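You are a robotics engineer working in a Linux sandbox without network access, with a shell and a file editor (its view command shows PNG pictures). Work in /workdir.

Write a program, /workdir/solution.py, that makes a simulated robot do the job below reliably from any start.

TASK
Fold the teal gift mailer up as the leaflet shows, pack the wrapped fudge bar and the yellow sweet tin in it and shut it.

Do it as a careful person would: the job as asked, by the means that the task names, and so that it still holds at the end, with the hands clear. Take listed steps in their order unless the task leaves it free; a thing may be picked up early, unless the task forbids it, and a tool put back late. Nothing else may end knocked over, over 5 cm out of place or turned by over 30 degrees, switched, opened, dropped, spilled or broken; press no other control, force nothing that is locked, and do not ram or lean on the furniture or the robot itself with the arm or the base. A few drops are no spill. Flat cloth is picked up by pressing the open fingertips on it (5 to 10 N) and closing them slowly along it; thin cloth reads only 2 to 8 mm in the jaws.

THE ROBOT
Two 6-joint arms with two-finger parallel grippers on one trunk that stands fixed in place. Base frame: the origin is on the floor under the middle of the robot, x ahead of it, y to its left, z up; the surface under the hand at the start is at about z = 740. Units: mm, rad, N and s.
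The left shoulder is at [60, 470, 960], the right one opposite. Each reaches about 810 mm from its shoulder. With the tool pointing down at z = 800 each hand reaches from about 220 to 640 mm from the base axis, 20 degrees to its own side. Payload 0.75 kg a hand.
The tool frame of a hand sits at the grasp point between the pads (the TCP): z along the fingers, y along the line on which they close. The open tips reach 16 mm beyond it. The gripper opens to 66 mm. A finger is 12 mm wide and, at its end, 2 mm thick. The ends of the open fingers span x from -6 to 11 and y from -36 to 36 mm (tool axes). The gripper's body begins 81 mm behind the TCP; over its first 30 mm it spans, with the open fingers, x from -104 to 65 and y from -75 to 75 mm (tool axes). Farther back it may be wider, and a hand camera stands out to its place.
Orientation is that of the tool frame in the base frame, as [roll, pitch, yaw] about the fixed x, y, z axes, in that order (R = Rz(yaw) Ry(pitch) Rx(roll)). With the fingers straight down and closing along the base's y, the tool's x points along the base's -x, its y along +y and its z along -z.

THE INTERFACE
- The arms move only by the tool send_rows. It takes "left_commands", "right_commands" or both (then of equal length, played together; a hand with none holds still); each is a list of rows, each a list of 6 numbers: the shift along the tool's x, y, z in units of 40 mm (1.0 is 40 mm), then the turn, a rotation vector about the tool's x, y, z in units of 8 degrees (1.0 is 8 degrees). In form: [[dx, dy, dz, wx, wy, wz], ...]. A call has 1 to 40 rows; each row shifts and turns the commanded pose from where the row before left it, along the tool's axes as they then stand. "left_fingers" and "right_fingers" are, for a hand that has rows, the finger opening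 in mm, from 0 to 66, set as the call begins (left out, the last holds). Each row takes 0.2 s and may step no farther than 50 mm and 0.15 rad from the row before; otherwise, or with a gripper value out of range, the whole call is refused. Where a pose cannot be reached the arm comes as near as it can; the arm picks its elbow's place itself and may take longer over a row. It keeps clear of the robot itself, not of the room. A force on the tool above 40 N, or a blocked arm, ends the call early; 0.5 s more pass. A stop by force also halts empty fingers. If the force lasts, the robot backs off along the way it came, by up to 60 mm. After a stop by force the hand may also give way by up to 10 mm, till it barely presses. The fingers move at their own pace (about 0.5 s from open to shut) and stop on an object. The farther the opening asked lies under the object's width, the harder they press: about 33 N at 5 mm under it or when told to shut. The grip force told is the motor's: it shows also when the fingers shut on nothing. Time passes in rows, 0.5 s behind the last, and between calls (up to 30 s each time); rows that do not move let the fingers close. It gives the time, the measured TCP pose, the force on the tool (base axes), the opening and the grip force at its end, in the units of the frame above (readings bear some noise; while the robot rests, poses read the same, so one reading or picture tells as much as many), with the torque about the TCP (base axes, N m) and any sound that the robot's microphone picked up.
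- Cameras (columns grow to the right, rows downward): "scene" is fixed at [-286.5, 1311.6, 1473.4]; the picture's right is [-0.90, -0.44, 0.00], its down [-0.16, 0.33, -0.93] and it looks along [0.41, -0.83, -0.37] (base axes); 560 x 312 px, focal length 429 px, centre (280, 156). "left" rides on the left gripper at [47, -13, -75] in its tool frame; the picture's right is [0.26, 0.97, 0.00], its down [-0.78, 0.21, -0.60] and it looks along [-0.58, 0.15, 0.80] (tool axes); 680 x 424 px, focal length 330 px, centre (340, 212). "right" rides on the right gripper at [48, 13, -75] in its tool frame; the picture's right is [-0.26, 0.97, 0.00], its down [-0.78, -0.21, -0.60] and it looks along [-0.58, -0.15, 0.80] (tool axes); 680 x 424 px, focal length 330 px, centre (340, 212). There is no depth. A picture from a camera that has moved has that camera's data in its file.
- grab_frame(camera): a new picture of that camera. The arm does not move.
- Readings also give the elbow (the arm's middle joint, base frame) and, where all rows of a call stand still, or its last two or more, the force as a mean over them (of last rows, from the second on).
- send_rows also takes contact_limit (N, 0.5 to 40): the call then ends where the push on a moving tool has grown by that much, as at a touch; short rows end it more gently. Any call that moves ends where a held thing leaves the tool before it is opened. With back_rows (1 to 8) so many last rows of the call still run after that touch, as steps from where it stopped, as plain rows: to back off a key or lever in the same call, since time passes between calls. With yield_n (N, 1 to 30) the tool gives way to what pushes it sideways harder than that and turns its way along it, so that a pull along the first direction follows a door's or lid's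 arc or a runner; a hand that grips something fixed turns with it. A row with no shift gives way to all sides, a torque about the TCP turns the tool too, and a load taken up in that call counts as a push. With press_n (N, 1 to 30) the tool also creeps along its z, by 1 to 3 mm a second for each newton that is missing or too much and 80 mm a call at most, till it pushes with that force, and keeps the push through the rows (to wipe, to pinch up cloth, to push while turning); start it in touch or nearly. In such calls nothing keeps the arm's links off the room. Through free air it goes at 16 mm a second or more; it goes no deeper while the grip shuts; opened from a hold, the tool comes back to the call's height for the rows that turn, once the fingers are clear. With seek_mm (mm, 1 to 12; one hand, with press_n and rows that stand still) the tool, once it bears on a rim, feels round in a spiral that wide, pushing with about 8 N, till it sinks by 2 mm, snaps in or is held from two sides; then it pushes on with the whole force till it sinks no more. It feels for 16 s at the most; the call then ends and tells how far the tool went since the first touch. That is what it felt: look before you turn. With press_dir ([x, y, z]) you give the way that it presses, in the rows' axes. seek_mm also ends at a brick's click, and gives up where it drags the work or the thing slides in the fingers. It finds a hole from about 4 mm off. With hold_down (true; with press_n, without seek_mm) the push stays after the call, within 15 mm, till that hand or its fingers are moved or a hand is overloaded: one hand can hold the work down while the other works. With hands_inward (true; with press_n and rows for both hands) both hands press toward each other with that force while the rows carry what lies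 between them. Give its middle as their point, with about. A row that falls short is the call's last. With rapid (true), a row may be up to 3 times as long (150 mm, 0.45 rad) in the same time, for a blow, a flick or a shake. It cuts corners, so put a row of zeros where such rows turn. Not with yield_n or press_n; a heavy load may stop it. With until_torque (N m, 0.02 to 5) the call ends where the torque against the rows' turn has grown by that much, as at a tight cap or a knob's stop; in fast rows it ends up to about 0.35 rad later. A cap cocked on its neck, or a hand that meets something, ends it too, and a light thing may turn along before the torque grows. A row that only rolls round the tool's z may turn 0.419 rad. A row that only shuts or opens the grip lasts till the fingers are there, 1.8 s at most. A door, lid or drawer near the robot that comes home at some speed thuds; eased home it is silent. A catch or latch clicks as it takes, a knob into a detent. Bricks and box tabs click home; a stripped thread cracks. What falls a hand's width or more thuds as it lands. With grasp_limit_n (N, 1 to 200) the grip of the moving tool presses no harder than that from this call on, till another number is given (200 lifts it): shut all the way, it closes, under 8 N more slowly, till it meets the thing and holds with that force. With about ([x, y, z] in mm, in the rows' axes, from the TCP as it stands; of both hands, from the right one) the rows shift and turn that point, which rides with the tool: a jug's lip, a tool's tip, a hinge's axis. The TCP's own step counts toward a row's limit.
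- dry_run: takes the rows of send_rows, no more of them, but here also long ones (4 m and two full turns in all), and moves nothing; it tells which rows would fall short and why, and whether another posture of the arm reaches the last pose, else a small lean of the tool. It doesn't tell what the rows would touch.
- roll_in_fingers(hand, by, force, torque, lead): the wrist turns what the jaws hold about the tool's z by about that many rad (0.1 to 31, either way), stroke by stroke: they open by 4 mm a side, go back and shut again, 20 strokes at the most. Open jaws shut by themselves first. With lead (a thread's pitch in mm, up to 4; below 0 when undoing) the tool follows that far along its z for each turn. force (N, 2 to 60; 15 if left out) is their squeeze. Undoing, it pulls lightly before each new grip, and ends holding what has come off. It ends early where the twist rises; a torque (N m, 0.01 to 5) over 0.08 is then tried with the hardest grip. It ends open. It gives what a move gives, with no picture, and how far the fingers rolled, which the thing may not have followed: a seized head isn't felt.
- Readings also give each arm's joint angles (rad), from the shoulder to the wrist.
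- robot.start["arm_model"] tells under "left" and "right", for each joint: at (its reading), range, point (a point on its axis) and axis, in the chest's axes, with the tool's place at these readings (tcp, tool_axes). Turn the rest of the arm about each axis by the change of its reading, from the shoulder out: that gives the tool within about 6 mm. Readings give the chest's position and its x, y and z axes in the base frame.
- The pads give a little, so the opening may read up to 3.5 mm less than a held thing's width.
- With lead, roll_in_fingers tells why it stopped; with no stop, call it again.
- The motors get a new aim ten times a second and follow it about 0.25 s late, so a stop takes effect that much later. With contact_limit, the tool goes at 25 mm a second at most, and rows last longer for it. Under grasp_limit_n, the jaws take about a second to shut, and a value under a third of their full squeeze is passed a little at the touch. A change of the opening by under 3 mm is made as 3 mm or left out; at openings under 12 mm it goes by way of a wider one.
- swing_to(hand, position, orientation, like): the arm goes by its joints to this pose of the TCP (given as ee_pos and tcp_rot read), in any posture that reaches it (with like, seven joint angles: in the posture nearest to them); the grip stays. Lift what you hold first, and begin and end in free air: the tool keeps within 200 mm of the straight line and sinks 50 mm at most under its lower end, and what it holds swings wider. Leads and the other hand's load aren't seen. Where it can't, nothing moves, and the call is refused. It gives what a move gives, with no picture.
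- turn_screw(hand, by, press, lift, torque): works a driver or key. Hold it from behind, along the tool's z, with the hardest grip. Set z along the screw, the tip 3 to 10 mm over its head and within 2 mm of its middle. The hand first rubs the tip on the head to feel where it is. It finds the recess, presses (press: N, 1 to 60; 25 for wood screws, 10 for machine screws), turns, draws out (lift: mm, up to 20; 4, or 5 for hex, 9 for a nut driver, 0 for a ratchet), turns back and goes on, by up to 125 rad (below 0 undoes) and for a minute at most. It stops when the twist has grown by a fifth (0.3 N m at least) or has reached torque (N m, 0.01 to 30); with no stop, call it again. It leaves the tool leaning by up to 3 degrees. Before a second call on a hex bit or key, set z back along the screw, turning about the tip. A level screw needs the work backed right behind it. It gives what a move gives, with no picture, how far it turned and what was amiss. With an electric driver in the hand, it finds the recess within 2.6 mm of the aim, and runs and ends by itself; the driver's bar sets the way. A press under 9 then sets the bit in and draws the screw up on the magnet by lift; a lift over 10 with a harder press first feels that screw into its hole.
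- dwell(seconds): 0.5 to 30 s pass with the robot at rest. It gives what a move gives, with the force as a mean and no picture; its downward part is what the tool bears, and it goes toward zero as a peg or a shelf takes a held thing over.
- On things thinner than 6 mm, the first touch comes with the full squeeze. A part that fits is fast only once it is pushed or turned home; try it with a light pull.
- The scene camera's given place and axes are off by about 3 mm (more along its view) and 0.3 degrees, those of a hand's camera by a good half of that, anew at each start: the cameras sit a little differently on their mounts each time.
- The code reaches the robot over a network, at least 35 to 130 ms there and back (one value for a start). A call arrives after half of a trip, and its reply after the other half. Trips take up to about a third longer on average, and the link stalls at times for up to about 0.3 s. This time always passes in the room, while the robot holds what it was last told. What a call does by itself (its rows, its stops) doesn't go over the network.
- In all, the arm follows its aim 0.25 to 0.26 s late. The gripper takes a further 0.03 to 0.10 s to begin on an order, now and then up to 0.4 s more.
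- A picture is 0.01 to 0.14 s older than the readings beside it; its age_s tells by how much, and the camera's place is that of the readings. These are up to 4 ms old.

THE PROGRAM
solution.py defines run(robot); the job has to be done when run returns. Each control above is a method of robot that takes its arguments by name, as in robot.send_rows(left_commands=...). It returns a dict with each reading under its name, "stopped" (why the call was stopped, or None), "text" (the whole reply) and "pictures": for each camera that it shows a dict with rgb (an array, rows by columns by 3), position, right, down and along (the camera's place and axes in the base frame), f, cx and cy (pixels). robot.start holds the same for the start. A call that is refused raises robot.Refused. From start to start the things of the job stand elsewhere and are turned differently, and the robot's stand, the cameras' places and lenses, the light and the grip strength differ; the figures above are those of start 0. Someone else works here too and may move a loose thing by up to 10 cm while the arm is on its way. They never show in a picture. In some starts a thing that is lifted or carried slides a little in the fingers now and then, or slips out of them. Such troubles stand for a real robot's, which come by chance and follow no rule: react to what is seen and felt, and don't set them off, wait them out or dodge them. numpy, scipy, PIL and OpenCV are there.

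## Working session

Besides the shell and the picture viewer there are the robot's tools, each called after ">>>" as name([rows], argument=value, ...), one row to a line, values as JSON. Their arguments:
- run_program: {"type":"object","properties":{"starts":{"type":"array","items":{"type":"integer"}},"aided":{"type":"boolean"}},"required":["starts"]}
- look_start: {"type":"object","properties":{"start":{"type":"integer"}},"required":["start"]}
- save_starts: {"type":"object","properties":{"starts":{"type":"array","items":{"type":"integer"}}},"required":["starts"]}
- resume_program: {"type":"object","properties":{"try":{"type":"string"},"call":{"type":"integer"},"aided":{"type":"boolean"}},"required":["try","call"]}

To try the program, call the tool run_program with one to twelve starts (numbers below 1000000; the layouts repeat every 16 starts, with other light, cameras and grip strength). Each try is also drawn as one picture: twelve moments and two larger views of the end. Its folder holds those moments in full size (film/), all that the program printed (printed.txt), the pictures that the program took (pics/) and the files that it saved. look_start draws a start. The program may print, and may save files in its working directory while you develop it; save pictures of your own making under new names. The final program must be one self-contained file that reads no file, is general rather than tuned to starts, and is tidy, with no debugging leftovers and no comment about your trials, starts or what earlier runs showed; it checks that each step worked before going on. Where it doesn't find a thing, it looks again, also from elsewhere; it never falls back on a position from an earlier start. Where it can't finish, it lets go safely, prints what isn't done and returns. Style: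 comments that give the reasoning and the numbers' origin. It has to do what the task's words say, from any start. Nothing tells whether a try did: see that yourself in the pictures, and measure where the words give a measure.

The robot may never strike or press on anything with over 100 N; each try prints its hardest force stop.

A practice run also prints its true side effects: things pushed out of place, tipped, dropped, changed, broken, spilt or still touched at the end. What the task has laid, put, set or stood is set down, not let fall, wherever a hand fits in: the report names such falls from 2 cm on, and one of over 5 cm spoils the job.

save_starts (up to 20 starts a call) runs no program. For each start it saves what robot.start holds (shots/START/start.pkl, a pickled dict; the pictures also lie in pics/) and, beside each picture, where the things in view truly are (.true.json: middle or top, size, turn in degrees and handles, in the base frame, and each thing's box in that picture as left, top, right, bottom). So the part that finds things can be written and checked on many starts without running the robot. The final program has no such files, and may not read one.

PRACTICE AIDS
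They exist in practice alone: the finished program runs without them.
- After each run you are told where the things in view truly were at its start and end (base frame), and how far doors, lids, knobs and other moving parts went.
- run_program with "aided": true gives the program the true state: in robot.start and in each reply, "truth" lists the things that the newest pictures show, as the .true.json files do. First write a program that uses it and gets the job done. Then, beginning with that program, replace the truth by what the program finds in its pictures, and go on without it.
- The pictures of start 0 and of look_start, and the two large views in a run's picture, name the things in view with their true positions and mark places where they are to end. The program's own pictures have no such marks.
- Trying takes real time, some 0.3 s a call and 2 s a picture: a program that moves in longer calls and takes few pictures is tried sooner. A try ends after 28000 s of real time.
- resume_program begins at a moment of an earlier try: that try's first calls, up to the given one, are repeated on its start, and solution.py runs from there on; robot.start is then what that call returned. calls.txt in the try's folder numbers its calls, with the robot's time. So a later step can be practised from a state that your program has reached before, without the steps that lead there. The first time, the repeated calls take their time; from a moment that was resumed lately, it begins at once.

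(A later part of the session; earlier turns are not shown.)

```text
truly, parts that move: teal gift mailer back wall turns from 90 (shut) to 0 (open) degrees: -0 at the start, -0 to 151.6 on the way, 91.2 at the end; teal gift mailer right outer wall turns from 90 (shut) to 0 (open) degrees: -0 at the start, -0 to 90.4 on the way, 89.6 at the end; teal gift mailer front wall turns from 90 (shut) to 0 (open) degrees: 0 at the start, 0 to 151.9 on the way, 89.2 at the end; teal gift mailer right back ear turns from 90 (shut) to 0 (open) degrees: 0 at the start, -38.6 to 156.7 on the way, 89.5 at the end; teal gift mailer left inner wall turns from 90 (shut) to 0 (open) degrees: 0 at the start, 0 to 112 on the way, 91.8 at the end; teal gift mailer right front ear turns from 90 (shut) to 0 (open) degrees: -0 at the start, -47.6 to 154.1 on the way, 89.5 at the end; teal gift mailer right wall top turns from 90 (shut) to 0 (open) degrees: 0 at the start, -0.1 to 99.5 on the way, 93.6 at the end; teal gift mailer left wall top turns from 90 (shut) to 0 (open) degrees: 0 at the start, -0.4 to 99.7 on the way, 87.5 at the end
done {'lT': 88, 'lFE': 90, 'lW': 92, 'LID': 91, 'lO': 90, 'lI': 92, 'FW': 89, 'TF': 88, 'lBE': 90, 'rT': 94, 'BW': 91, 'rW': 92}
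tries 19 trouble 0

start 216: the program ran to its end; ended at 1139 s after 490 calls; force stops 0; side effects: none; picture: runs/087_start216/film.png
truly, at the start (base frame, mm): teal gift mailer middle [327.0, -101.0, 741.0], turned -84.0 degrees; wrapped fudge bar middle [305.0, 221.0, 749.0], turned -18.0 degrees; teal gift mailer inside top [331.0, -100.0, 743.0], turned -84.0 degrees; yellow sweet tin middle [497.0, 180.0, 749.0], turned -5.0 degrees; teal gift mailer left inner wall middle [309.0, 84.0, 741.0], turned to 0.0 degrees (shut 90.0, open 0.0); teal gift mailer left wall top middle [312.0, 51.0, 741.0], turned to 0.0 degrees (shut 90.0, open 0.0); teal gift mailer left back ear middle [399.0, 16.0, 741.0], turned to 0.0 degrees (shut 90.0, open 0.0); teal gift mailer back wall middle [411.0, -92.0, 741.0], turned to -0.0 degrees (shut 90.0, open 0.0); teal gift mailer left outer wall middle [315.0, 18.0, 741.0], turned to -0.0 degrees (shut 90.0, open 0.0); teal gift mailer front wall middle [244.0, -109.0, 741.0], turned to 0.0 degrees (shut 90.0, open 0.0); teal gift mailer right outer wall middle [339.0, -219.0, 741.0], turned to -0.0 degrees (shut 90.0, open 0.0); teal gift mailer right back ear middle [420.0, -200.0, 741.0], turned to 0.0 degrees (shut 90.0, open 0.0); teal gift mailer left lid wing middle [483.0, 15.0, 741.0], turned to 0.0 degrees (shut 90.0, open 0.0); teal gift mailer right front ear middle [256.0, -217.0, 741.0], turned to -0.0 degrees (shut 90.0, open 0.0); teal gift mailer left front ear middle [234.0, -1.0, 741.0], turned to -0.0 degrees (shut 90.0, open 0.0); teal gift mailer right wall top middle [343.0, -253.0, 741.0], turned to 0.0 degrees (shut 90.0, open 0.0)
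truly, at the end (base frame, mm): teal gift mailer left wall top middle [387.0, 193.0, 803.0], turned to 87.2 degrees (shut 90.0, open 0.0); teal gift mailer lid middle [377.0, 109.0, 800.0], turned to 91.4 degrees (shut 90.0, open 0.0); teal gift mailer left front ear middle [357.0, 197.0, 771.0], turned to 89.5 degrees (shut 90.0, open 0.0); teal gift mailer left lid wing middle [387.0, 185.0, 778.0], turned to 90.6 degrees (shut 90.0, open 0.0); teal gift mailer left inner wall middle [387.0, 189.0, 773.0], turned to 92.1 degrees (shut 90.0, open 0.0); teal gift mailer left outer wall middle [388.0, 197.0, 772.0], turned to 89.5 degrees (shut 90.0, open 0.0); teal gift mailer front wall middle [323.0, 116.0, 772.0], turned to 89.2 degrees (shut 90.0, open 0.0); teal gift mailer tuck flap middle [326.0, 115.0, 771.0], turned to 88.2 degrees (shut 90.0, open 0.0); teal gift mailer right wall top middle [365.0, 24.0, 802.0], turned to 93.7 degrees (shut 90.0, open 0.0); teal gift mailer back wall middle [429.0, 102.0, 772.0], turned to 91.2 degrees (shut 90.0, open 0.0); teal gift mailer right lid wing middle [368.0, 34.0, 778.0], turned to 93.8 degrees (shut 90.0, open 0.0); teal gift mailer right inner wall middle [366.0, 28.0, 772.0], turned to 85.6 degrees (shut 90.0, open 0.0); teal gift mailer right outer wall middle [365.0, 21.0, 772.0], turned to 89.6 degrees (shut 90.0, open 0.0); leaflet middle [532.0, -599.0, 873.0], turned -78.0 degrees
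truly, parts that move: teal gift mailer left inner wall turns from 90 (shut) to 0 (open) degrees: 0 at the start, -0.2 to 113.7 on the way, 92.1 at the end; teal gift mailer left wall top turns from 90 (shut) to 0 (open) degrees: 0 at the start, -0.1 to 99.6 on the way, 87.2 at the end; teal gift mailer left back ear turns from 90 (shut) to 0 (open) degrees: 0 at the start, -39.1 to 155.4 on the way, 89.5 at the end; teal gift mailer back wall turns from 90 (shut) to 0 (open) degrees: -0 at the start, -0 to 151.8 on the way, 91.2 at the end; teal gift mailer left outer wall turns from 90 (shut) to 0 (open) degrees: -0 at the start, -0 to 90.4 on the way, 89.5 at the end; teal gift mailer front wall turns from 90 (shut) to 0 (open) degrees: 0 at the start, 0 to 149.5 on the way, 89.2 at the end; teal gift mailer right outer wall turns from 90 (shut) to 0 (open) degrees: -0 at the start, -0 to 90.4 on the way, 89.6 at the end; teal gift mailer right back ear turns from 90 (shut) to 0 (open) degrees: 0 at the start, -39.1 to 154.3 on the way, 89.5 at the end
done {'lT': 87, 'LID': 91, 'lFE': 90, 'lW': 91, 'lI': 92, 'lO': 90, 'FW': 89, 'TF': 88, 'lBE': 90, 'rT': 94, 'BW': 91, 'rW': 94}
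tries 18 trouble 0

start 217: the program ran to its end; ended at 1129 s after 495 calls; force stops 0; side effects: none; picture: runs/087_start217/film.png
truly, at the start (base frame, mm): teal gift mailer middle [316.0, -120.0, 741.0], turned -73.0 degrees; wrapped fudge bar middle [336.0, 177.0, 749.0], turned 16.0 degrees; teal gift mailer inside top [320.0, -119.0, 743.0], turned -73.0 degrees; yellow sweet tin middle [525.0, 184.0, 749.0], turned 1.0 degrees; teal gift mailer front wall middle [236.0, -145.0, 741.0], turned to 0.0 degrees (shut 90.0, open 0.0); teal gift mailer right outer wall middle [351.0, -234.0, 741.0], turned to -0.0 degrees (shut 90.0, open 0.0); teal gift mailer back wall middle [396.0, -96.0, 741.0], turned to -0.0 degrees (shut 90.0, open 0.0); teal gift mailer left lid wing middle [446.0, 24.0, 741.0], turned to 0.0 degrees (shut 90.0, open 0.0); teal gift mailer right front ear middle [269.0, -248.0, 741.0], turned to -0.0 degrees (shut 90.0, open 0.0); teal gift mailer right back ear middle [427.0, -200.0, 741.0], turned to 0.0 degrees (shut 90.0, open 0.0); teal gift mailer right wall top middle [361.0, -266.0, 741.0], turned to 0.0 degrees (shut 90.0, open 0.0); teal gift mailer left outer wall middle [281.0, -6.0, 741.0], turned to -0.0 degrees (shut 90.0, open 0.0); teal gift mailer right inner wall middle [370.0, -298.0, 741.0], turned to 0.0 degrees (shut 90.0, open 0.0); teal gift mailer left back ear middle [363.0, 8.0, 741.0], turned to 0.0 degrees (shut 90.0, open 0.0); teal gift mailer left front ear middle [205.0, -41.0, 741.0], turned to -0.0 degrees (shut 90.0, open 0.0); teal gift mailer left inner wall middle [261.0, 58.0, 741.0], turned to 0.0 degrees (shut 90.0, open 0.0)
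truly, at the end (base frame, mm): teal gift mailer middle [379.0, 91.0, 741.0], turned -97.0 degrees; teal gift mailer left wall top middle [389.0, 175.0, 803.0], turned to 87.0 degrees (shut 90.0, open 0.0); teal gift mailer left lid wing middle [389.0, 166.0, 778.0], turned to 92.1 degrees (shut 90.0, open 0.0); teal gift mailer lid middle [379.0, 91.0, 800.0], turned to 91.3 degrees (shut 90.0, open 0.0); teal gift mailer left outer wall middle [390.0, 179.0, 772.0], turned to 89.6 degrees (shut 90.0, open 0.0); teal gift mailer left inner wall middle [389.0, 171.0, 773.0], turned to 92.3 degrees (shut 90.0, open 0.0); teal gift mailer front wall middle [325.0, 97.0, 772.0], turned to 89.2 degrees (shut 90.0, open 0.0); teal gift mailer tuck flap middle [328.0, 97.0, 771.0], turned to 88.3 degrees (shut 90.0, open 0.0); teal gift mailer back wall middle [431.0, 84.0, 772.0], turned to 91.2 degrees (shut 90.0, open 0.0); teal gift mailer right wall top middle [368.0, 6.0, 802.0], turned to 93.3 degrees (shut 90.0, open 0.0); teal gift mailer right inner wall middle [369.0, 10.0, 772.0], turned to 86.1 degrees (shut 90.0, open 0.0); teal gift mailer right outer wall middle [368.0, 3.0, 772.0], turned to 89.6 degrees (shut 90.0, open 0.0); leaflet middle [621.0, -547.0, 873.0], turned -98.0 degrees
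truly, parts that move: teal gift mailer front wall turns from 90 (shut) to 0 (open) degrees: 0 at the start, 0 to 153.7 on the way, 89.2 at the end; teal gift mailer right outer wall turns from 90 (shut) to 0 (open) degrees: -0 at the start, -0 to 90.4 on the way, 89.6 at the end; teal gift mailer back wall turns from 90 (shut) to 0 (open) degrees: -0 at the start, -0 to 145.8 on the way, 91.2 at the end; teal gift mailer left lid wing turns from 90 (shut) to 0 (open) degrees: 0 at the start, -14.3 to 172 on the way, 92.1 at the end; teal gift mailer right front ear turns from 90 (shut) to 0 (open) degrees: -0 at the start, -54 to 158 on the way, 89.5 at the end; teal gift mailer right back ear turns from 90 (shut) to 0 (open) degrees: 0 at the start, -21 to 156.1 on the way, 89.5 at the end; teal gift mailer right wall top turns from 90 (shut) to 0 (open) degrees: 0 at the start, -0.1 to 94.4 on the way, 93.3 at the end; teal gift mailer left outer wall turns from 90 (shut) to 0 (open) degrees: -0 at the start, -0.1 to 90.4 on the way, 89.6 at the end
done {'lT': 87, 'lFE': 90, 'lW': 92, 'LID': 91, 'lO': 90, 'lI': 92, 'FW': 89, 'lBE': 90, 'TF': 88, 'BW': 91, 'rT': 93, 'rW': 91}
tries 18 trouble 0

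start 218: the program ran to its end; ended at 1179 s after 525 calls; force stops 0; side effects: none; picture: runs/087_start218/film.png
truly, at the start (base frame, mm): teal gift mailer middle [269.0, -87.0, 741.0], turned -93.0 degrees; wrapped fudge bar middle [333.0, 211.0, 749.0], turned 22.0 degrees; teal gift mailer inside top [273.0, -87.0, 743.0], turned -93.0 degrees; yellow sweet tin middle [429.0, 111.0, 749.0], turned 6.0 degrees; teal gift mailer back wall middle [353.0, -91.0, 741.0], turned to -0.0 degrees (shut 90.0, open 0.0); teal gift mailer right back ear middle [347.0, -199.0, 741.0], turned to 0.0 degrees (shut 90.0, open 0.0); teal gift mailer lid middle [435.0, -94.0, 741.0], turned to -0.0 degrees (shut 90.0, open 0.0); teal gift mailer left back ear middle [356.0, 18.0, 741.0], turned to 0.0 degrees (shut 90.0, open 0.0); teal gift mailer right outer wall middle [264.0, -206.0, 741.0], turned to -0.0 degrees (shut 90.0, open 0.0); teal gift mailer right lid wing middle [431.0, -193.0, 741.0], turned to 0.0 degrees (shut 90.0, open 0.0); teal gift mailer left outer wall middle [274.0, 32.0, 741.0], turned to -0.0 degrees (shut 90.0, open 0.0); teal gift mailer left lid wing middle [440.0, 5.0, 741.0], turned to 0.0 degrees (shut 90.0, open 0.0); teal gift mailer front wall middle [185.0, -83.0, 741.0], turned to -0.0 degrees (shut 90.0, open 0.0); teal gift mailer right wall top middle [262.0, -239.0, 741.0], turned to 0.0 degrees (shut 90.0, open 0.0); teal gift mailer tuck flap middle [514.0, -98.0, 741.0], turned to -0.0 degrees (shut 90.0, open 0.0); teal gift mailer left wall top middle [276.0, 66.0, 741.0], turned to 0.0 degrees (shut 90.0, open 0.0)
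truly, at the end (base frame, mm): teal gift mailer left wall top middle [393.0, 176.0, 803.0], turned to 84.9 degrees (shut 90.0, open 0.0); teal gift mailer left lid wing middle [391.0, 167.0, 787.0], turned to 90.9 degrees (shut 90.0, open 0.0); teal gift mailer lid middle [383.0, 91.0, 809.0], turned to 83.1 degrees (shut 90.0, open 0.0); teal gift mailer left inner wall middle [392.0, 172.0, 773.0], turned to 94.4 degrees (shut 90.0, open 0.0); teal gift mailer left outer wall middle [393.0, 179.0, 772.0], turned to 89.6 degrees (shut 90.0, open 0.0); teal gift mailer tuck flap middle [332.0, 98.0, 789.0], turned to 95.3 degrees (shut 90.0, open 0.0); teal gift mailer back wall middle [434.0, 84.0, 772.0], turned to 89.5 degrees (shut 90.0, open 0.0); teal gift mailer front wall middle [328.0, 99.0, 772.0], turned to 89.5 degrees (shut 90.0, open 0.0); teal gift mailer right wall top middle [369.0, 7.0, 802.0], turned to 93.5 degrees (shut 90.0, open 0.0); teal gift mailer right lid wing middle [370.0, 15.0, 787.0], turned to 90.8 degrees (shut 90.0, open 0.0); teal gift mailer right outer wall middle [369.0, 4.0, 772.0], turned to 89.6 degrees (shut 90.0, open 0.0); leaflet middle [579.0, -583.0, 873.0], turned -79.0 degrees
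truly, parts that move: teal gift mailer back wall turns from 90 (shut) to 0 (open) degrees: -0 at the start, -0 to 149.8 on the way, 89.5 at the end; teal gift mailer right back ear turns from 90 (shut) to 0 (open) degrees: 0 at the start, -31.8 to 158.1 on the way, 89.5 at the end; teal gift mailer lid turns from 90 (shut) to 0 (open) degrees: -0 at the start, -56.4 to 83.4 on the way, 83.1 at the end; teal gift mailer left back ear turns from 90 (shut) to 0 (open) degrees: 0 at the start, -31.8 to 158.2 on the way, 89.5 at the end; teal gift mailer right outer wall turns from 90 (shut) to 0 (open) degrees: -0 at the start, -0 to 90.4 on the way, 89.6 at the end; teal gift mailer right lid wing turns from 90 (shut) to 0 (open) degrees: 0 at the start, 0 to 172 on the way, 90.8 at the end; teal gift mailer left outer wall turns from 90 (shut) to 0 (open) degrees: -0 at the start, -0.1 to 90.4 on the way, 89.6 at the end; teal gift mailer left lid wing turns from 90 (shut) to 0 (open) degrees: 0 at the start, -12.9 to 172 on the way, 90.9 at the end
FAILED the lid does not stay shut [('run', 2232), ('experiment', 2319), ('job', 2314), ('shut_lid', 2104)]
tries 18 trouble 5

start 219: the program ran to its end; ended at 1657 s after 708 calls; force stops 0; side effects: none; picture: runs/087_start219/film.png
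truly, at the start (base frame, mm): teal gift mailer middle [287.0, -144.0, 741.0], turned -103.0 degrees; wrapped fudge bar middle [329.0, 167.0, 749.0], turned 12.0 degrees; teal gift mailer inside top [291.0, -145.0, 743.0], turned -103.0 degrees; yellow sweet tin middle [569.0, 105.0, 749.0], turned -5.0 degrees; teal gift mailer back wall middle [369.0, -164.0, 741.0], turned to -0.0 degrees (shut 90.0, open 0.0); teal gift mailer lid middle [449.0, -183.0, 741.0], turned to -0.0 degrees (shut 90.0, open 0.0); teal gift mailer right back ear middle [342.0, -269.0, 741.0], turned to 0.0 degrees (shut 90.0, open 0.0); teal gift mailer right lid wing middle [426.0, -280.0, 741.0], turned to 0.0 degrees (shut 90.0, open 0.0); teal gift mailer left back ear middle [392.0, -58.0, 741.0], turned to 0.0 degrees (shut 90.0, open 0.0); teal gift mailer right outer wall middle [259.0, -260.0, 741.0], turned to -0.0 degrees (shut 90.0, open 0.0); teal gift mailer left lid wing middle [472.0, -86.0, 741.0], turned to 0.0 degrees (shut 90.0, open 0.0); teal gift mailer tuck flap middle [525.0, -201.0, 741.0], turned to -0.0 degrees (shut 90.0, open 0.0); teal gift mailer right wall top middle [251.0, -293.0, 741.0], turned to 0.0 degrees (shut 90.0, open 0.0); teal gift mailer left outer wall middle [314.0, -29.0, 741.0], turned to -0.0 degrees (shut 90.0, open 0.0); teal gift mailer front wall middle [205.0, -125.0, 741.0], turned to -0.0 degrees (shut 90.0, open 0.0); teal gift mailer right inner wall middle [244.0, -325.0, 741.0], turned to 0.0 degrees (shut 90.0, open 0.0)
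truly, at the end (base frame, mm): teal gift mailer left wall top middle [381.0, 182.0, 803.0], turned to 86.3 degrees (shut 90.0, open 0.0); teal gift mailer left front ear middle [350.0, 186.0, 771.0], turned to 89.5 degrees (shut 90.0, open 0.0); teal gift mailer lid middle [370.0, 98.0, 800.0], turned to 91.3 degrees (shut 90.0, open 0.0); teal gift mailer left lid wing middle [380.0, 174.0, 778.0], turned to 91.0 degrees (shut 90.0, open 0.0); teal gift mailer left inner wall middle [380.0, 179.0, 773.0], turned to 93.0 degrees (shut 90.0, open 0.0); teal gift mailer left outer wall middle [381.0, 186.0, 772.0], turned to 89.6 degrees (shut 90.0, open 0.0); teal gift mailer front wall middle [317.0, 105.0, 772.0], turned to 89.2 degrees (shut 90.0, open 0.0); teal gift mailer tuck flap middle [320.0, 104.0, 771.0], turned to 88.3 degrees (shut 90.0, open 0.0); teal gift mailer right wall top middle [360.0, 13.0, 803.0], turned to 82.4 degrees (shut 90.0, open 0.0); teal gift mailer back wall middle [422.0, 91.0, 772.0], turned to 91.2 degrees (shut 90.0, open 0.0); teal gift mailer right lid wing middle [362.0, 22.0, 778.0], turned to 91.4 degrees (shut 90.0, open 0.0); teal gift mailer right inner wall middle [360.0, 17.0, 773.0], turned to 96.9 degrees (shut 90.0, open 0.0); teal gift mailer right outer wall middle [359.0, 10.0, 772.0], turned to 89.6 degrees (shut 90.0, open 0.0); leaflet middle [540.0, -551.0, 873.0], turned -101.0 degrees
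truly, parts that move: teal gift mailer back wall turns from 90 (shut) to 0 (open) degrees: -0 at the start, -0 to 154.5 on the way, 91.2 at the end; teal gift mailer lid turns from 90 (shut) to 0 (open) degrees: -0 at the start, -53.6 to 91.4 on the way, 91.3 at the end; teal gift mailer right back ear turns from 90 (shut) to 0 (open) degrees: 0 at the start, -48.2 to 158.7 on the way, 89.5 at the end; teal gift mailer right lid wing turns from 90 (shut) to 0 (open) degrees: 0 at the start, 0 to 172 on the way, 91.4 at the end; teal gift mailer left back ear turns from 90 (shut) to 0 (open) degrees: 0 at the start, -48.2 to 160.3 on the way, 89.5 at the end; teal gift mailer right outer wall turns from 90 (shut) to 0 (open) degrees: -0 at the start, -0 to 90.9 on the way, 89.6 at the end; teal gift mailer left lid wing turns from 90 (shut) to 0 (open) degrees: 0 at the start, -12.2 to 172 on the way, 91 at the end; teal gift mailer tuck flap turns from 90 (shut) to 0 (open) degrees: -0 at the start, -0 to 142.6 on the way, 88.3 at the end
done {'lT': 86, 'lFE': 90, 'LID': 91, 'lW': 91, 'lI': 93, 'lO': 90, 'FW': 89, 'TF': 88, 'lBE': 90, 'rT': 82, 'BW': 91, 'rW': 91}
tries 22 trouble 3
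```

```bash
cd /workdir; ls runs | tail -15; for s in 211 218 210 214; do echo "=== $s"; grep -a "==\|STOP\|FAIL\|TROUBLE\|heard" runs/087_start$s/log.txt | head -70; done
```

```text
084_start207
085_start203
086_start203
087_start208
087_start209
087_start210
087_start211
087_start212
087_start213
087_start214
087_start215
087_start216
087_start217
087_start218
087_start219
=== 211
== bending the tuck flap
== raising the back wall
== bending the front wall
== creasing the back wall
== raising the front wall
== folding the left front ear
== folding the left back ear
== folding the right front ear
== folding the right back ear
== standing the back wall up
== raising the right wall
== locking the right wall
   STOP 273 stopped in row 3 (right hand): the held thing left the tool; the commanded pose is now the measured one
   STOP 276 stopped in row 1 (right hand): the held thing left the tool; the commanded pose is now the measured one
    282 heard: click, click
== raising the left wall
== locking the left wall
   STOP 325 stopped in row 4 (left hand): the held thing left the tool; the commanded pose is now the measured one
   STOP 327 stopped in row 1 (left hand): the held thing left the tool; the commanded pose is now the measured one
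   STOP 329 stopped in row 1 (left hand): the held thing left the tool; the commanded pose is now the measured one
    334 heard: click, click
== opening the lid
== folding the tuck flap
== folding the wings
== shutting the lid
TROUBLE the lid does not go down
TROUBLE the lid does not go down
TROUBLE the lid does not go down
TROUBLE the lid does not go down
TROUBLE the lid does not stay shut
FAILED the lid does not stay shut [('run', 2232), ('experiment', 2319), ('job', 2314), ('shut_lid', 2104)]
=== 218
== bending the tuck flap
== raising the back wall
== bending the front wall
== creasing the back wall
== raising the front wall
== folding the left front ear
== folding the left back ear
== folding the right front ear
== folding the right back ear
== standing the back wall up
== raising the right wall
== locking the right wall
   STOP 267 stopped in row 1 (right hand): the held thing left the tool; the commanded pose is now the measured one
    272 heard: click, click
== raising the left wall
== locking the left wall
   STOP 318 stopped in row 1 (left hand): the held thing left the tool; the commanded pose is now the measured one
   STOP 320 stopped in row 1 (left hand): the held thing left the tool; the commanded pose is now the measured one
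    326 heard: click, click
== opening the lid
== folding the tuck flap
== folding the wings
== shutting the lid
TROUBLE the lid does not go down
TROUBLE the lid does not go down
TROUBLE the lid does not go down
TROUBLE the lid does not go down
TROUBLE the lid does not stay shut
FAILED the lid does not stay shut [('run', 2232), ('experiment', 2319), ('job', 2314), ('shut_lid', 2104)]
=== 210
   STOP 47 stopped in row 8 (left hand): the held thing left the tool; the commanded pose is now the measured one
TROUBLE the fudge bar is not in the fingers
== bending the tuck flap
== raising the back wall
== bending the front wall
== creasing the back wall
== raising the front wall
== folding the left front ear
== folding the left back ear
== folding the right front ear
== folding the right back ear
== standing the back wall up
== raising the right wall
== locking the right wall
   STOP 304 stopped in row 1 (right hand): the held thing left the tool; the commanded pose is now the measured one
    311 heard: click, click
== raising the left wall
== locking the left wall
   STOP 357 stopped in row 4 (left hand): the held thing left the tool; the commanded pose is now the measured one
   STOP 360 stopped in row 1 (left hand): the held thing left the tool; the commanded pose is now the measured one
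    366 heard: click, click
== opening the lid
   STOP 402 stopped in row 5 (left hand): the held thing left the tool; the commanded pose is now the measured one
TROUBLE the tin is not in the fingers
TROUBLE the fudge bar was not found
TROUBLE the fudge bar was not found
FAILED the fudge bar was not found [('run', 2232), ('experiment', 2319), ('job', 2314), ('pack_things', 2048), ('find_thing', 1311)]
=== 214
== bending the tuck flap
== raising the back wall
== bending the front wall
== bending the front wall
== creasing the back wall
== raising the front wall
== folding the left front ear
== folding the left back ear
== folding the right front ear
== folding the right back ear
== standing the back wall up
== raising the right wall
== locking the right wall
   STOP 294 stopped in row 4 (right hand): the held thing left the tool; the commanded pose is now the measured one
   STOP 296 stopped in row 1 (right hand): the held thing left the tool; the commanded pose is now the measured one
    303 heard: click, click
== raising the left wall
== locking the left wall
   STOP 344 stopped in row 4 (left hand): the held thing left the tool; the commanded pose is now the measured one
   STOP 346 stopped in row 1 (left hand): the held thing left the tool; the commanded pose is now the measured one
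   STOP 348 stopped in row 1 (left hand): the held thing left the tool; the commanded pose is now the measured one
    354 heard: click, click
== opening the lid
== folding the tuck flap
== folding the wings
TROUBLE a hand was held up on its way
== folding the wings
== shutting the lid
TROUBLE the left hand cannot reach [460.  83. 949.]
== shutting the lid
TROUBLE the left hand cannot reach [452.  83. 943.]
TROUBLE the left hand cannot reach [460.  91. 947.]
TROUBLE the left hand cannot reach [476. 108. 964.]
TROUBLE the left hand cannot reach [459.  90. 944.]
TROUBLE the left hand cannot reach [444.  87. 961.]
TROUBLE the left hand cannot reach [459.  90. 945.]
TROUBLE the left hand cannot reach [384.  30. 972.]
TROUBLE the left hand cannot reach [459.  90. 945.]
TROUBLE the left hand cannot reach [449.  88. 970.]
TROUBLE the left hand cannot reach [459.  90. 945.]
TROUBLE the left hand cannot reach [368.  27. 993.]
TROUBLE the left hand cannot reach [459.  90. 945.]
TROUBLE the left hand cannot reach [443.  69. 957.]
TROUBLE the left hand cannot reach [459.  90. 945.]
TROUBLE the mailer could not be made out
FAILED the mailer could not be made out [('shut_lid', 2097), ('<lambda>', 2273), ('_until', 2293), ('until', 1915), ('inspect', 1238)]
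```

```bash
cd /workdir; wc -l src/*.py; cat src/l_close.py
```

```text
   167 src/a_base.py
   242 src/b_motion.py
   222 src/c_blank.py
   107 src/d_survey.py
   195 src/dev.py
    78 src/e_model.py
   171 src/f_route.py
   251 src/g_sight.py
   129 src/h_things.py
   345 src/k_work.py
   190 src/l_close.py
   219 src/m_job.py
  2316 total


# ---------------------------------------------------------------- packing and shutting

def across(hand, box, pitch, tilt):
    """Tool axes with the jaws across the lid's crease, pitched to the front and tilted to the hand's own side."""
    return box.pose.R @ ry(-pitch) @ rz(90 * hand.side) @ DOWN @ ry(tilt)


def from_side(hand, box, name, radius, along, tilt, off=-CARD / 2):
    """Fingers astride the lid or the tuck flap, reaching in from the hand's side."""
    pitch = box.angles["back"] - 90 + box.angles["lid"] + (box.angles["tuck"] if name == "tuck" else 0)
    return Pose(box.on(name, radius, hand.side * along, off), across(hand, box, pitch, tilt))


def open_lid(rig, hand):
    """Bend the upright lid back by 65 degrees between loose jaws; it springs back to about 27."""
    def pose(angle):
        return from_side(hand, rig.box.folded({"lid": angle}), "lid", 80, 62, 75)

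    first = rig.box.angles["lid"]
    travel(rig, {hand: backed(pose(first), 85)}, {hand: 50})
    rig.move({hand: pose(first)}, 100, free=True)
    rig.move({hand: [pose(a) for a in steps(first, -65)]}, 80, {hand: 10}, rest=1)
    rig.move({hand: [pose(a) for a in steps(-65, -35)] + [backed(pose(-35), 85)]}, 90, {hand: 50})


def pack(rig, name, edge, y, lean, gap, along):
    """Set a thing down in the mailer, lengthwise, leaning on one lower edge so that the hand clears the wall or lid.

    That edge comes to (edge, y), gap over the floor. The thing is held so far along from its middle.
    """
    hand, box, width = rig.left, rig.box, THINGS[name][0]
    grip = pick(rig, name, [Pose((-along, 0, 6), DOWN)])
    thing = box.pose @ Pose((edge, y, CARD + gap), ry(-lean)) @ Pose((np.sign(lean) * width / 2, 0, 0), rz(-90))
    goal, back = thing @ grip, box.pose.R[:, 0]
    # 76 mm clears the walls, which are 64 high
    rig.move({hand: [hand.goal().moved(UP * 76), goal.moved(UP * 76 - back * 10)]}, 120, free=True)
    check_held(hand, name)
    rig.place({hand: goal.moved(UP * 66)}, 80)
    check_held(hand, name)
    rig.move({hand: goal}, 50, rest=1)
    rig.things[name] = thing
    loose = goal.moved(-back * np.sign(lean) * 2)
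    rig.move({hand: loose}, 20, {hand: width + 8}, rest=2, grasp_limit_n=200)
    rig.move({hand: [loose.moved(UP * 30 - back * lean / 4), loose.moved(UP * 100 - back * 15)]}, 60)


def at_wing(hand, box, out, ahead=34.4):
    """Open jaws at the lid's side edge, the front fingertip so far outside the wing's crease and ahead of the lid."""
    return from_side(hand, box, "lid", 58, WING + out, 75, 33 - ahead)


def at_tuck(hand, box):
    return from_side(hand, box, "tuck", 36, 52, 78)


def pinch_tuck(rig, hand, opening):
    travel(rig, {hand: backed(at_tuck(hand, rig.box), 95)}, {hand: opening})
    rig.place({hand: at_tuck(hand, rig.box)}, 100, within=2)
    pinch(rig, hand, "tuck flap")


def take_lid(rig, hand):
    """Pinch the lid from the side and stand it upright; once that side's wing is folded, hold it by the tuck flap."""
    box = rig.box
    if box.angles["wing", hand.side] < 30:
        travel(rig, {hand: at_wing(hand, box, 68)}, {hand: 66})
        rig.place({hand: at_wing(hand, box, -25)}, 100, within=2)
        pinch(rig, hand, "lid")
        rig.move({hand: [at_wing(hand, box.folded({"lid": a}), -25) for a in steps(box.angles["lid"], 2)]}, 60, rest=1)
    else:
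        pinch_tuck(rig, hand, 20)             # opened wider, the lower finger would meet the wing
    hand.holds = hand.goal()


def drop_lid(rig, hand):
    """If the hand holds the lid, it lets go and draws out along its fingers."""
    if hand.holds:
        hand.holds = None
        rig.grip({hand: 20}, 2)
        rig.move({hand: backed(hand.goal(), 95)}, 100)


def fold_tuck(rig, hand):
    """Fold the pinched tuck flap to 145 degrees and let go; it springs back to about 75."""
    def pose(tuck):
        return at_tuck(hand, rig.box.folded({"tuck": tuck}))

    rig.move({hand: [pose(a) for a in steps(rig.box.angles["tuck"], 145)]}, 100)
    rig.move({hand: [pose(a) for a in steps(145, 83)]}, 120)
    rig.move({hand: [pose(83), backed(pose(83), 95)]}, 80, {hand: 30})


def fold_wing(rig, hand):
    """Push a wing round with the front finger, then pinch it flat on the lid; let go at once, it stands at 91 degrees."""
    box, angles = rig.box, (-15, 15, 35, 55, 75, 100, 128)
    travel(rig, {hand: at_wing(hand, box, 68, -22)}, {hand: 66})
    rig.place({hand: at_wing(hand, box, 36, -22)}, 80, within=2)
    # The fingertip has to stay on the outer half of the 51 mm wing: farther in it jams, farther out it slips off.
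    # So the arm goes round in short arcs and leads each by as much as it gave way in the last.
    for first, last in zip(angles, angles[1:]):
        lead = -hand.error()
        rig.move({hand: [at_wing(hand, box, 37 * cosd(a), 37 * sind(a) + 3).moved(lead) for a in steps(first, last)]}, 50)
    rig.move({hand: at_wing(hand, box, -25)}, 30, {hand: 0}, rest=4)
    rig.grip({hand: 66}, 2)
    rig.move({hand: at_wing(hand, box, 68)}, 100)


def pin_side(rig, hand):
    """Bear on a side wall's top with the upper fingertip, outside the wing's way.

    That leaves only 3 mm to spare either way. So the lower fingertip first nudges the wall, by 5 mm, and
    the jaws' opening sets the upper one 6 mm in from its face.
    """
    box = rig.box
    R, lower = stacked(box.pose.yaw() + hand.side * 90, 70, 0)
    start, nudged_in, down = (finger_at(box.pose @ (0, hand.side * y, z), R, -lower, 18)
                              for y, z in ((97, 71), (SIDE - 10, 71), (SIDE - 10, 64)))
    travel(rig, {hand: start.moved(UP * 30 + (start.p - nudged_in.p))}, {hand: 18})
    rig.place({hand: start}, 80)
    rig.move({hand: [nudged_in, down, hand.loaded(down, -UP * 21)]}, 25)
    if hand.tip().p[2] < down.p[2] - 7:
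        raise Failed("the finger slid off the side wall")
    rig.box = Mailer(box.pose @ Pose((0, -hand.side * 5, 0), np.eye(3)), box.angles)


def reopen(rig, hand):
    """Bend a half-shut lid back by its tuck flap, so that it springs upright."""
    pin_side(rig, rig.other(hand))
    pinch_tuck(rig, hand, 26)
    lids = np.r_[steps(rig.box.angles["lid"], -50), steps(-50, 0)]
    rig.move({hand: [at_tuck(hand, rig.box.folded({"lid": a})) for a in lids]}, 80)
    hand.holds = hand.goal()
    drop_lid(rig, hand)
    let_go(rig, [rig.other(hand)], 70)


def shut(rig, hand):
    """Swing the lid down while the other hand pins a side wall.

    The tuck flap passes inside the front wall only if it is folded by over 106 degrees, so from 37 to 77
    degrees of the lid the jaws go astride both and keep it at 119.
    """
    holder = rig.other(hand)
    pin_side(rig, holder)
    box, along = rig.box, holder.side * 25    # near the holder, so that the push does not turn the mailer round it

    def axes(lid, pitch):
        return across(hand, box, pitch, np.interp(lid, (0, 55), (40, 0))) @ rz(180)

    def astride(lid):
        # toward the end the front finger moves up the flap, out of the front wall's way
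        on_tuck, on_lid = np.interp(lid, (63, 77), (33, 20)), np.interp(lid, (63, 77), (38, 46))
        folded = box.folded({"lid": lid, "tuck": 119})
        front, back = folded.on("tuck", on_tuck, along), folded.on("lid", LID - on_lid, along)
        span = box.pose.R.T @ (back - front)
        return Pose((front + back) / 2, axes(lid, np.degrees(np.arctan2(span[2], span[0])))), np.linalg.norm(span)

    def behind(lid, radius, pitch, opening=66):
        return finger_at(box.folded({"lid": lid}).on("lid", radius, along), axes(lid, pitch), hand.side, opening)

    # The rear finger brings the lid forward, pitched so that the front one passes over the tuck flap.
    lids = np.linspace(box.angles["lid"] - 8, 35, 10)
    way = [behind(a, np.interp(a, (0, 17, 35), (88, 82, 66)), np.interp(a, (0, 17, 35), (-38, -35, -18))) for a in lids]
    travel(rig, {hand: backed(way[0], 70)}, {hand: 66})
    rig.place({hand: way[0]}, 80, within=2)
    rig.move({hand: way}, 50)
    pose, opening = astride(37)
    rig.move({hand: pose}, 60, {hand: opening}, rest=2)
    # It halts on the way, so that the arm's lag does not cut the curve where the flap goes in.
    for a, b in (37, 55), (55, 63), (63, 72), (72, 77):
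        rig.move({hand: [astride(lid)[0] for lid in steps(a, b)]}, 50, rest=1)
    # The rear finger pushes on alone. The jaws open by degrees, so that it keeps the lid down meanwhile.
    keys = [(77, 58, 12, 48), (79, 62, -3, 48), (84, 66, -8, 56), (90, 66, -10, 64)]
    for a, b in zip(keys, keys[1:]):
        rig.move({hand: [behind(*key) for key in np.linspace(a, b, 4)[1:]]}, 50, {hand: b[3]}, rest=1)
    rig.move({hand: hand.loaded(behind(91, *keys[-1][1:]), -UP * 10)}, 30, rest=2)
    let_go(rig, [hand], 70)
    let_go(rig, [holder], 70)


def press_lid(rig, hand):
    """Press the lid's front edge down, so that the tuck flap is all the way in."""
    home = Pose(rig.box.folded({"lid": 90}).on("lid", LID - 11.5), across(hand, rig.box, 0, 0) @ rz(180))
    travel(rig, {rig.other(hand): parked(rig.other(hand)), hand: home.moved(UP * 45)}, {hand: 0})
    rig.move({hand: [home, hand.loaded(home, -UP * 14)]}, 30, rest=2)
    if hand.tip().p[2] > home.p[2] + 2:
        raise Failed("the lid does not go down")
    let_go(rig, [hand], 70)
```

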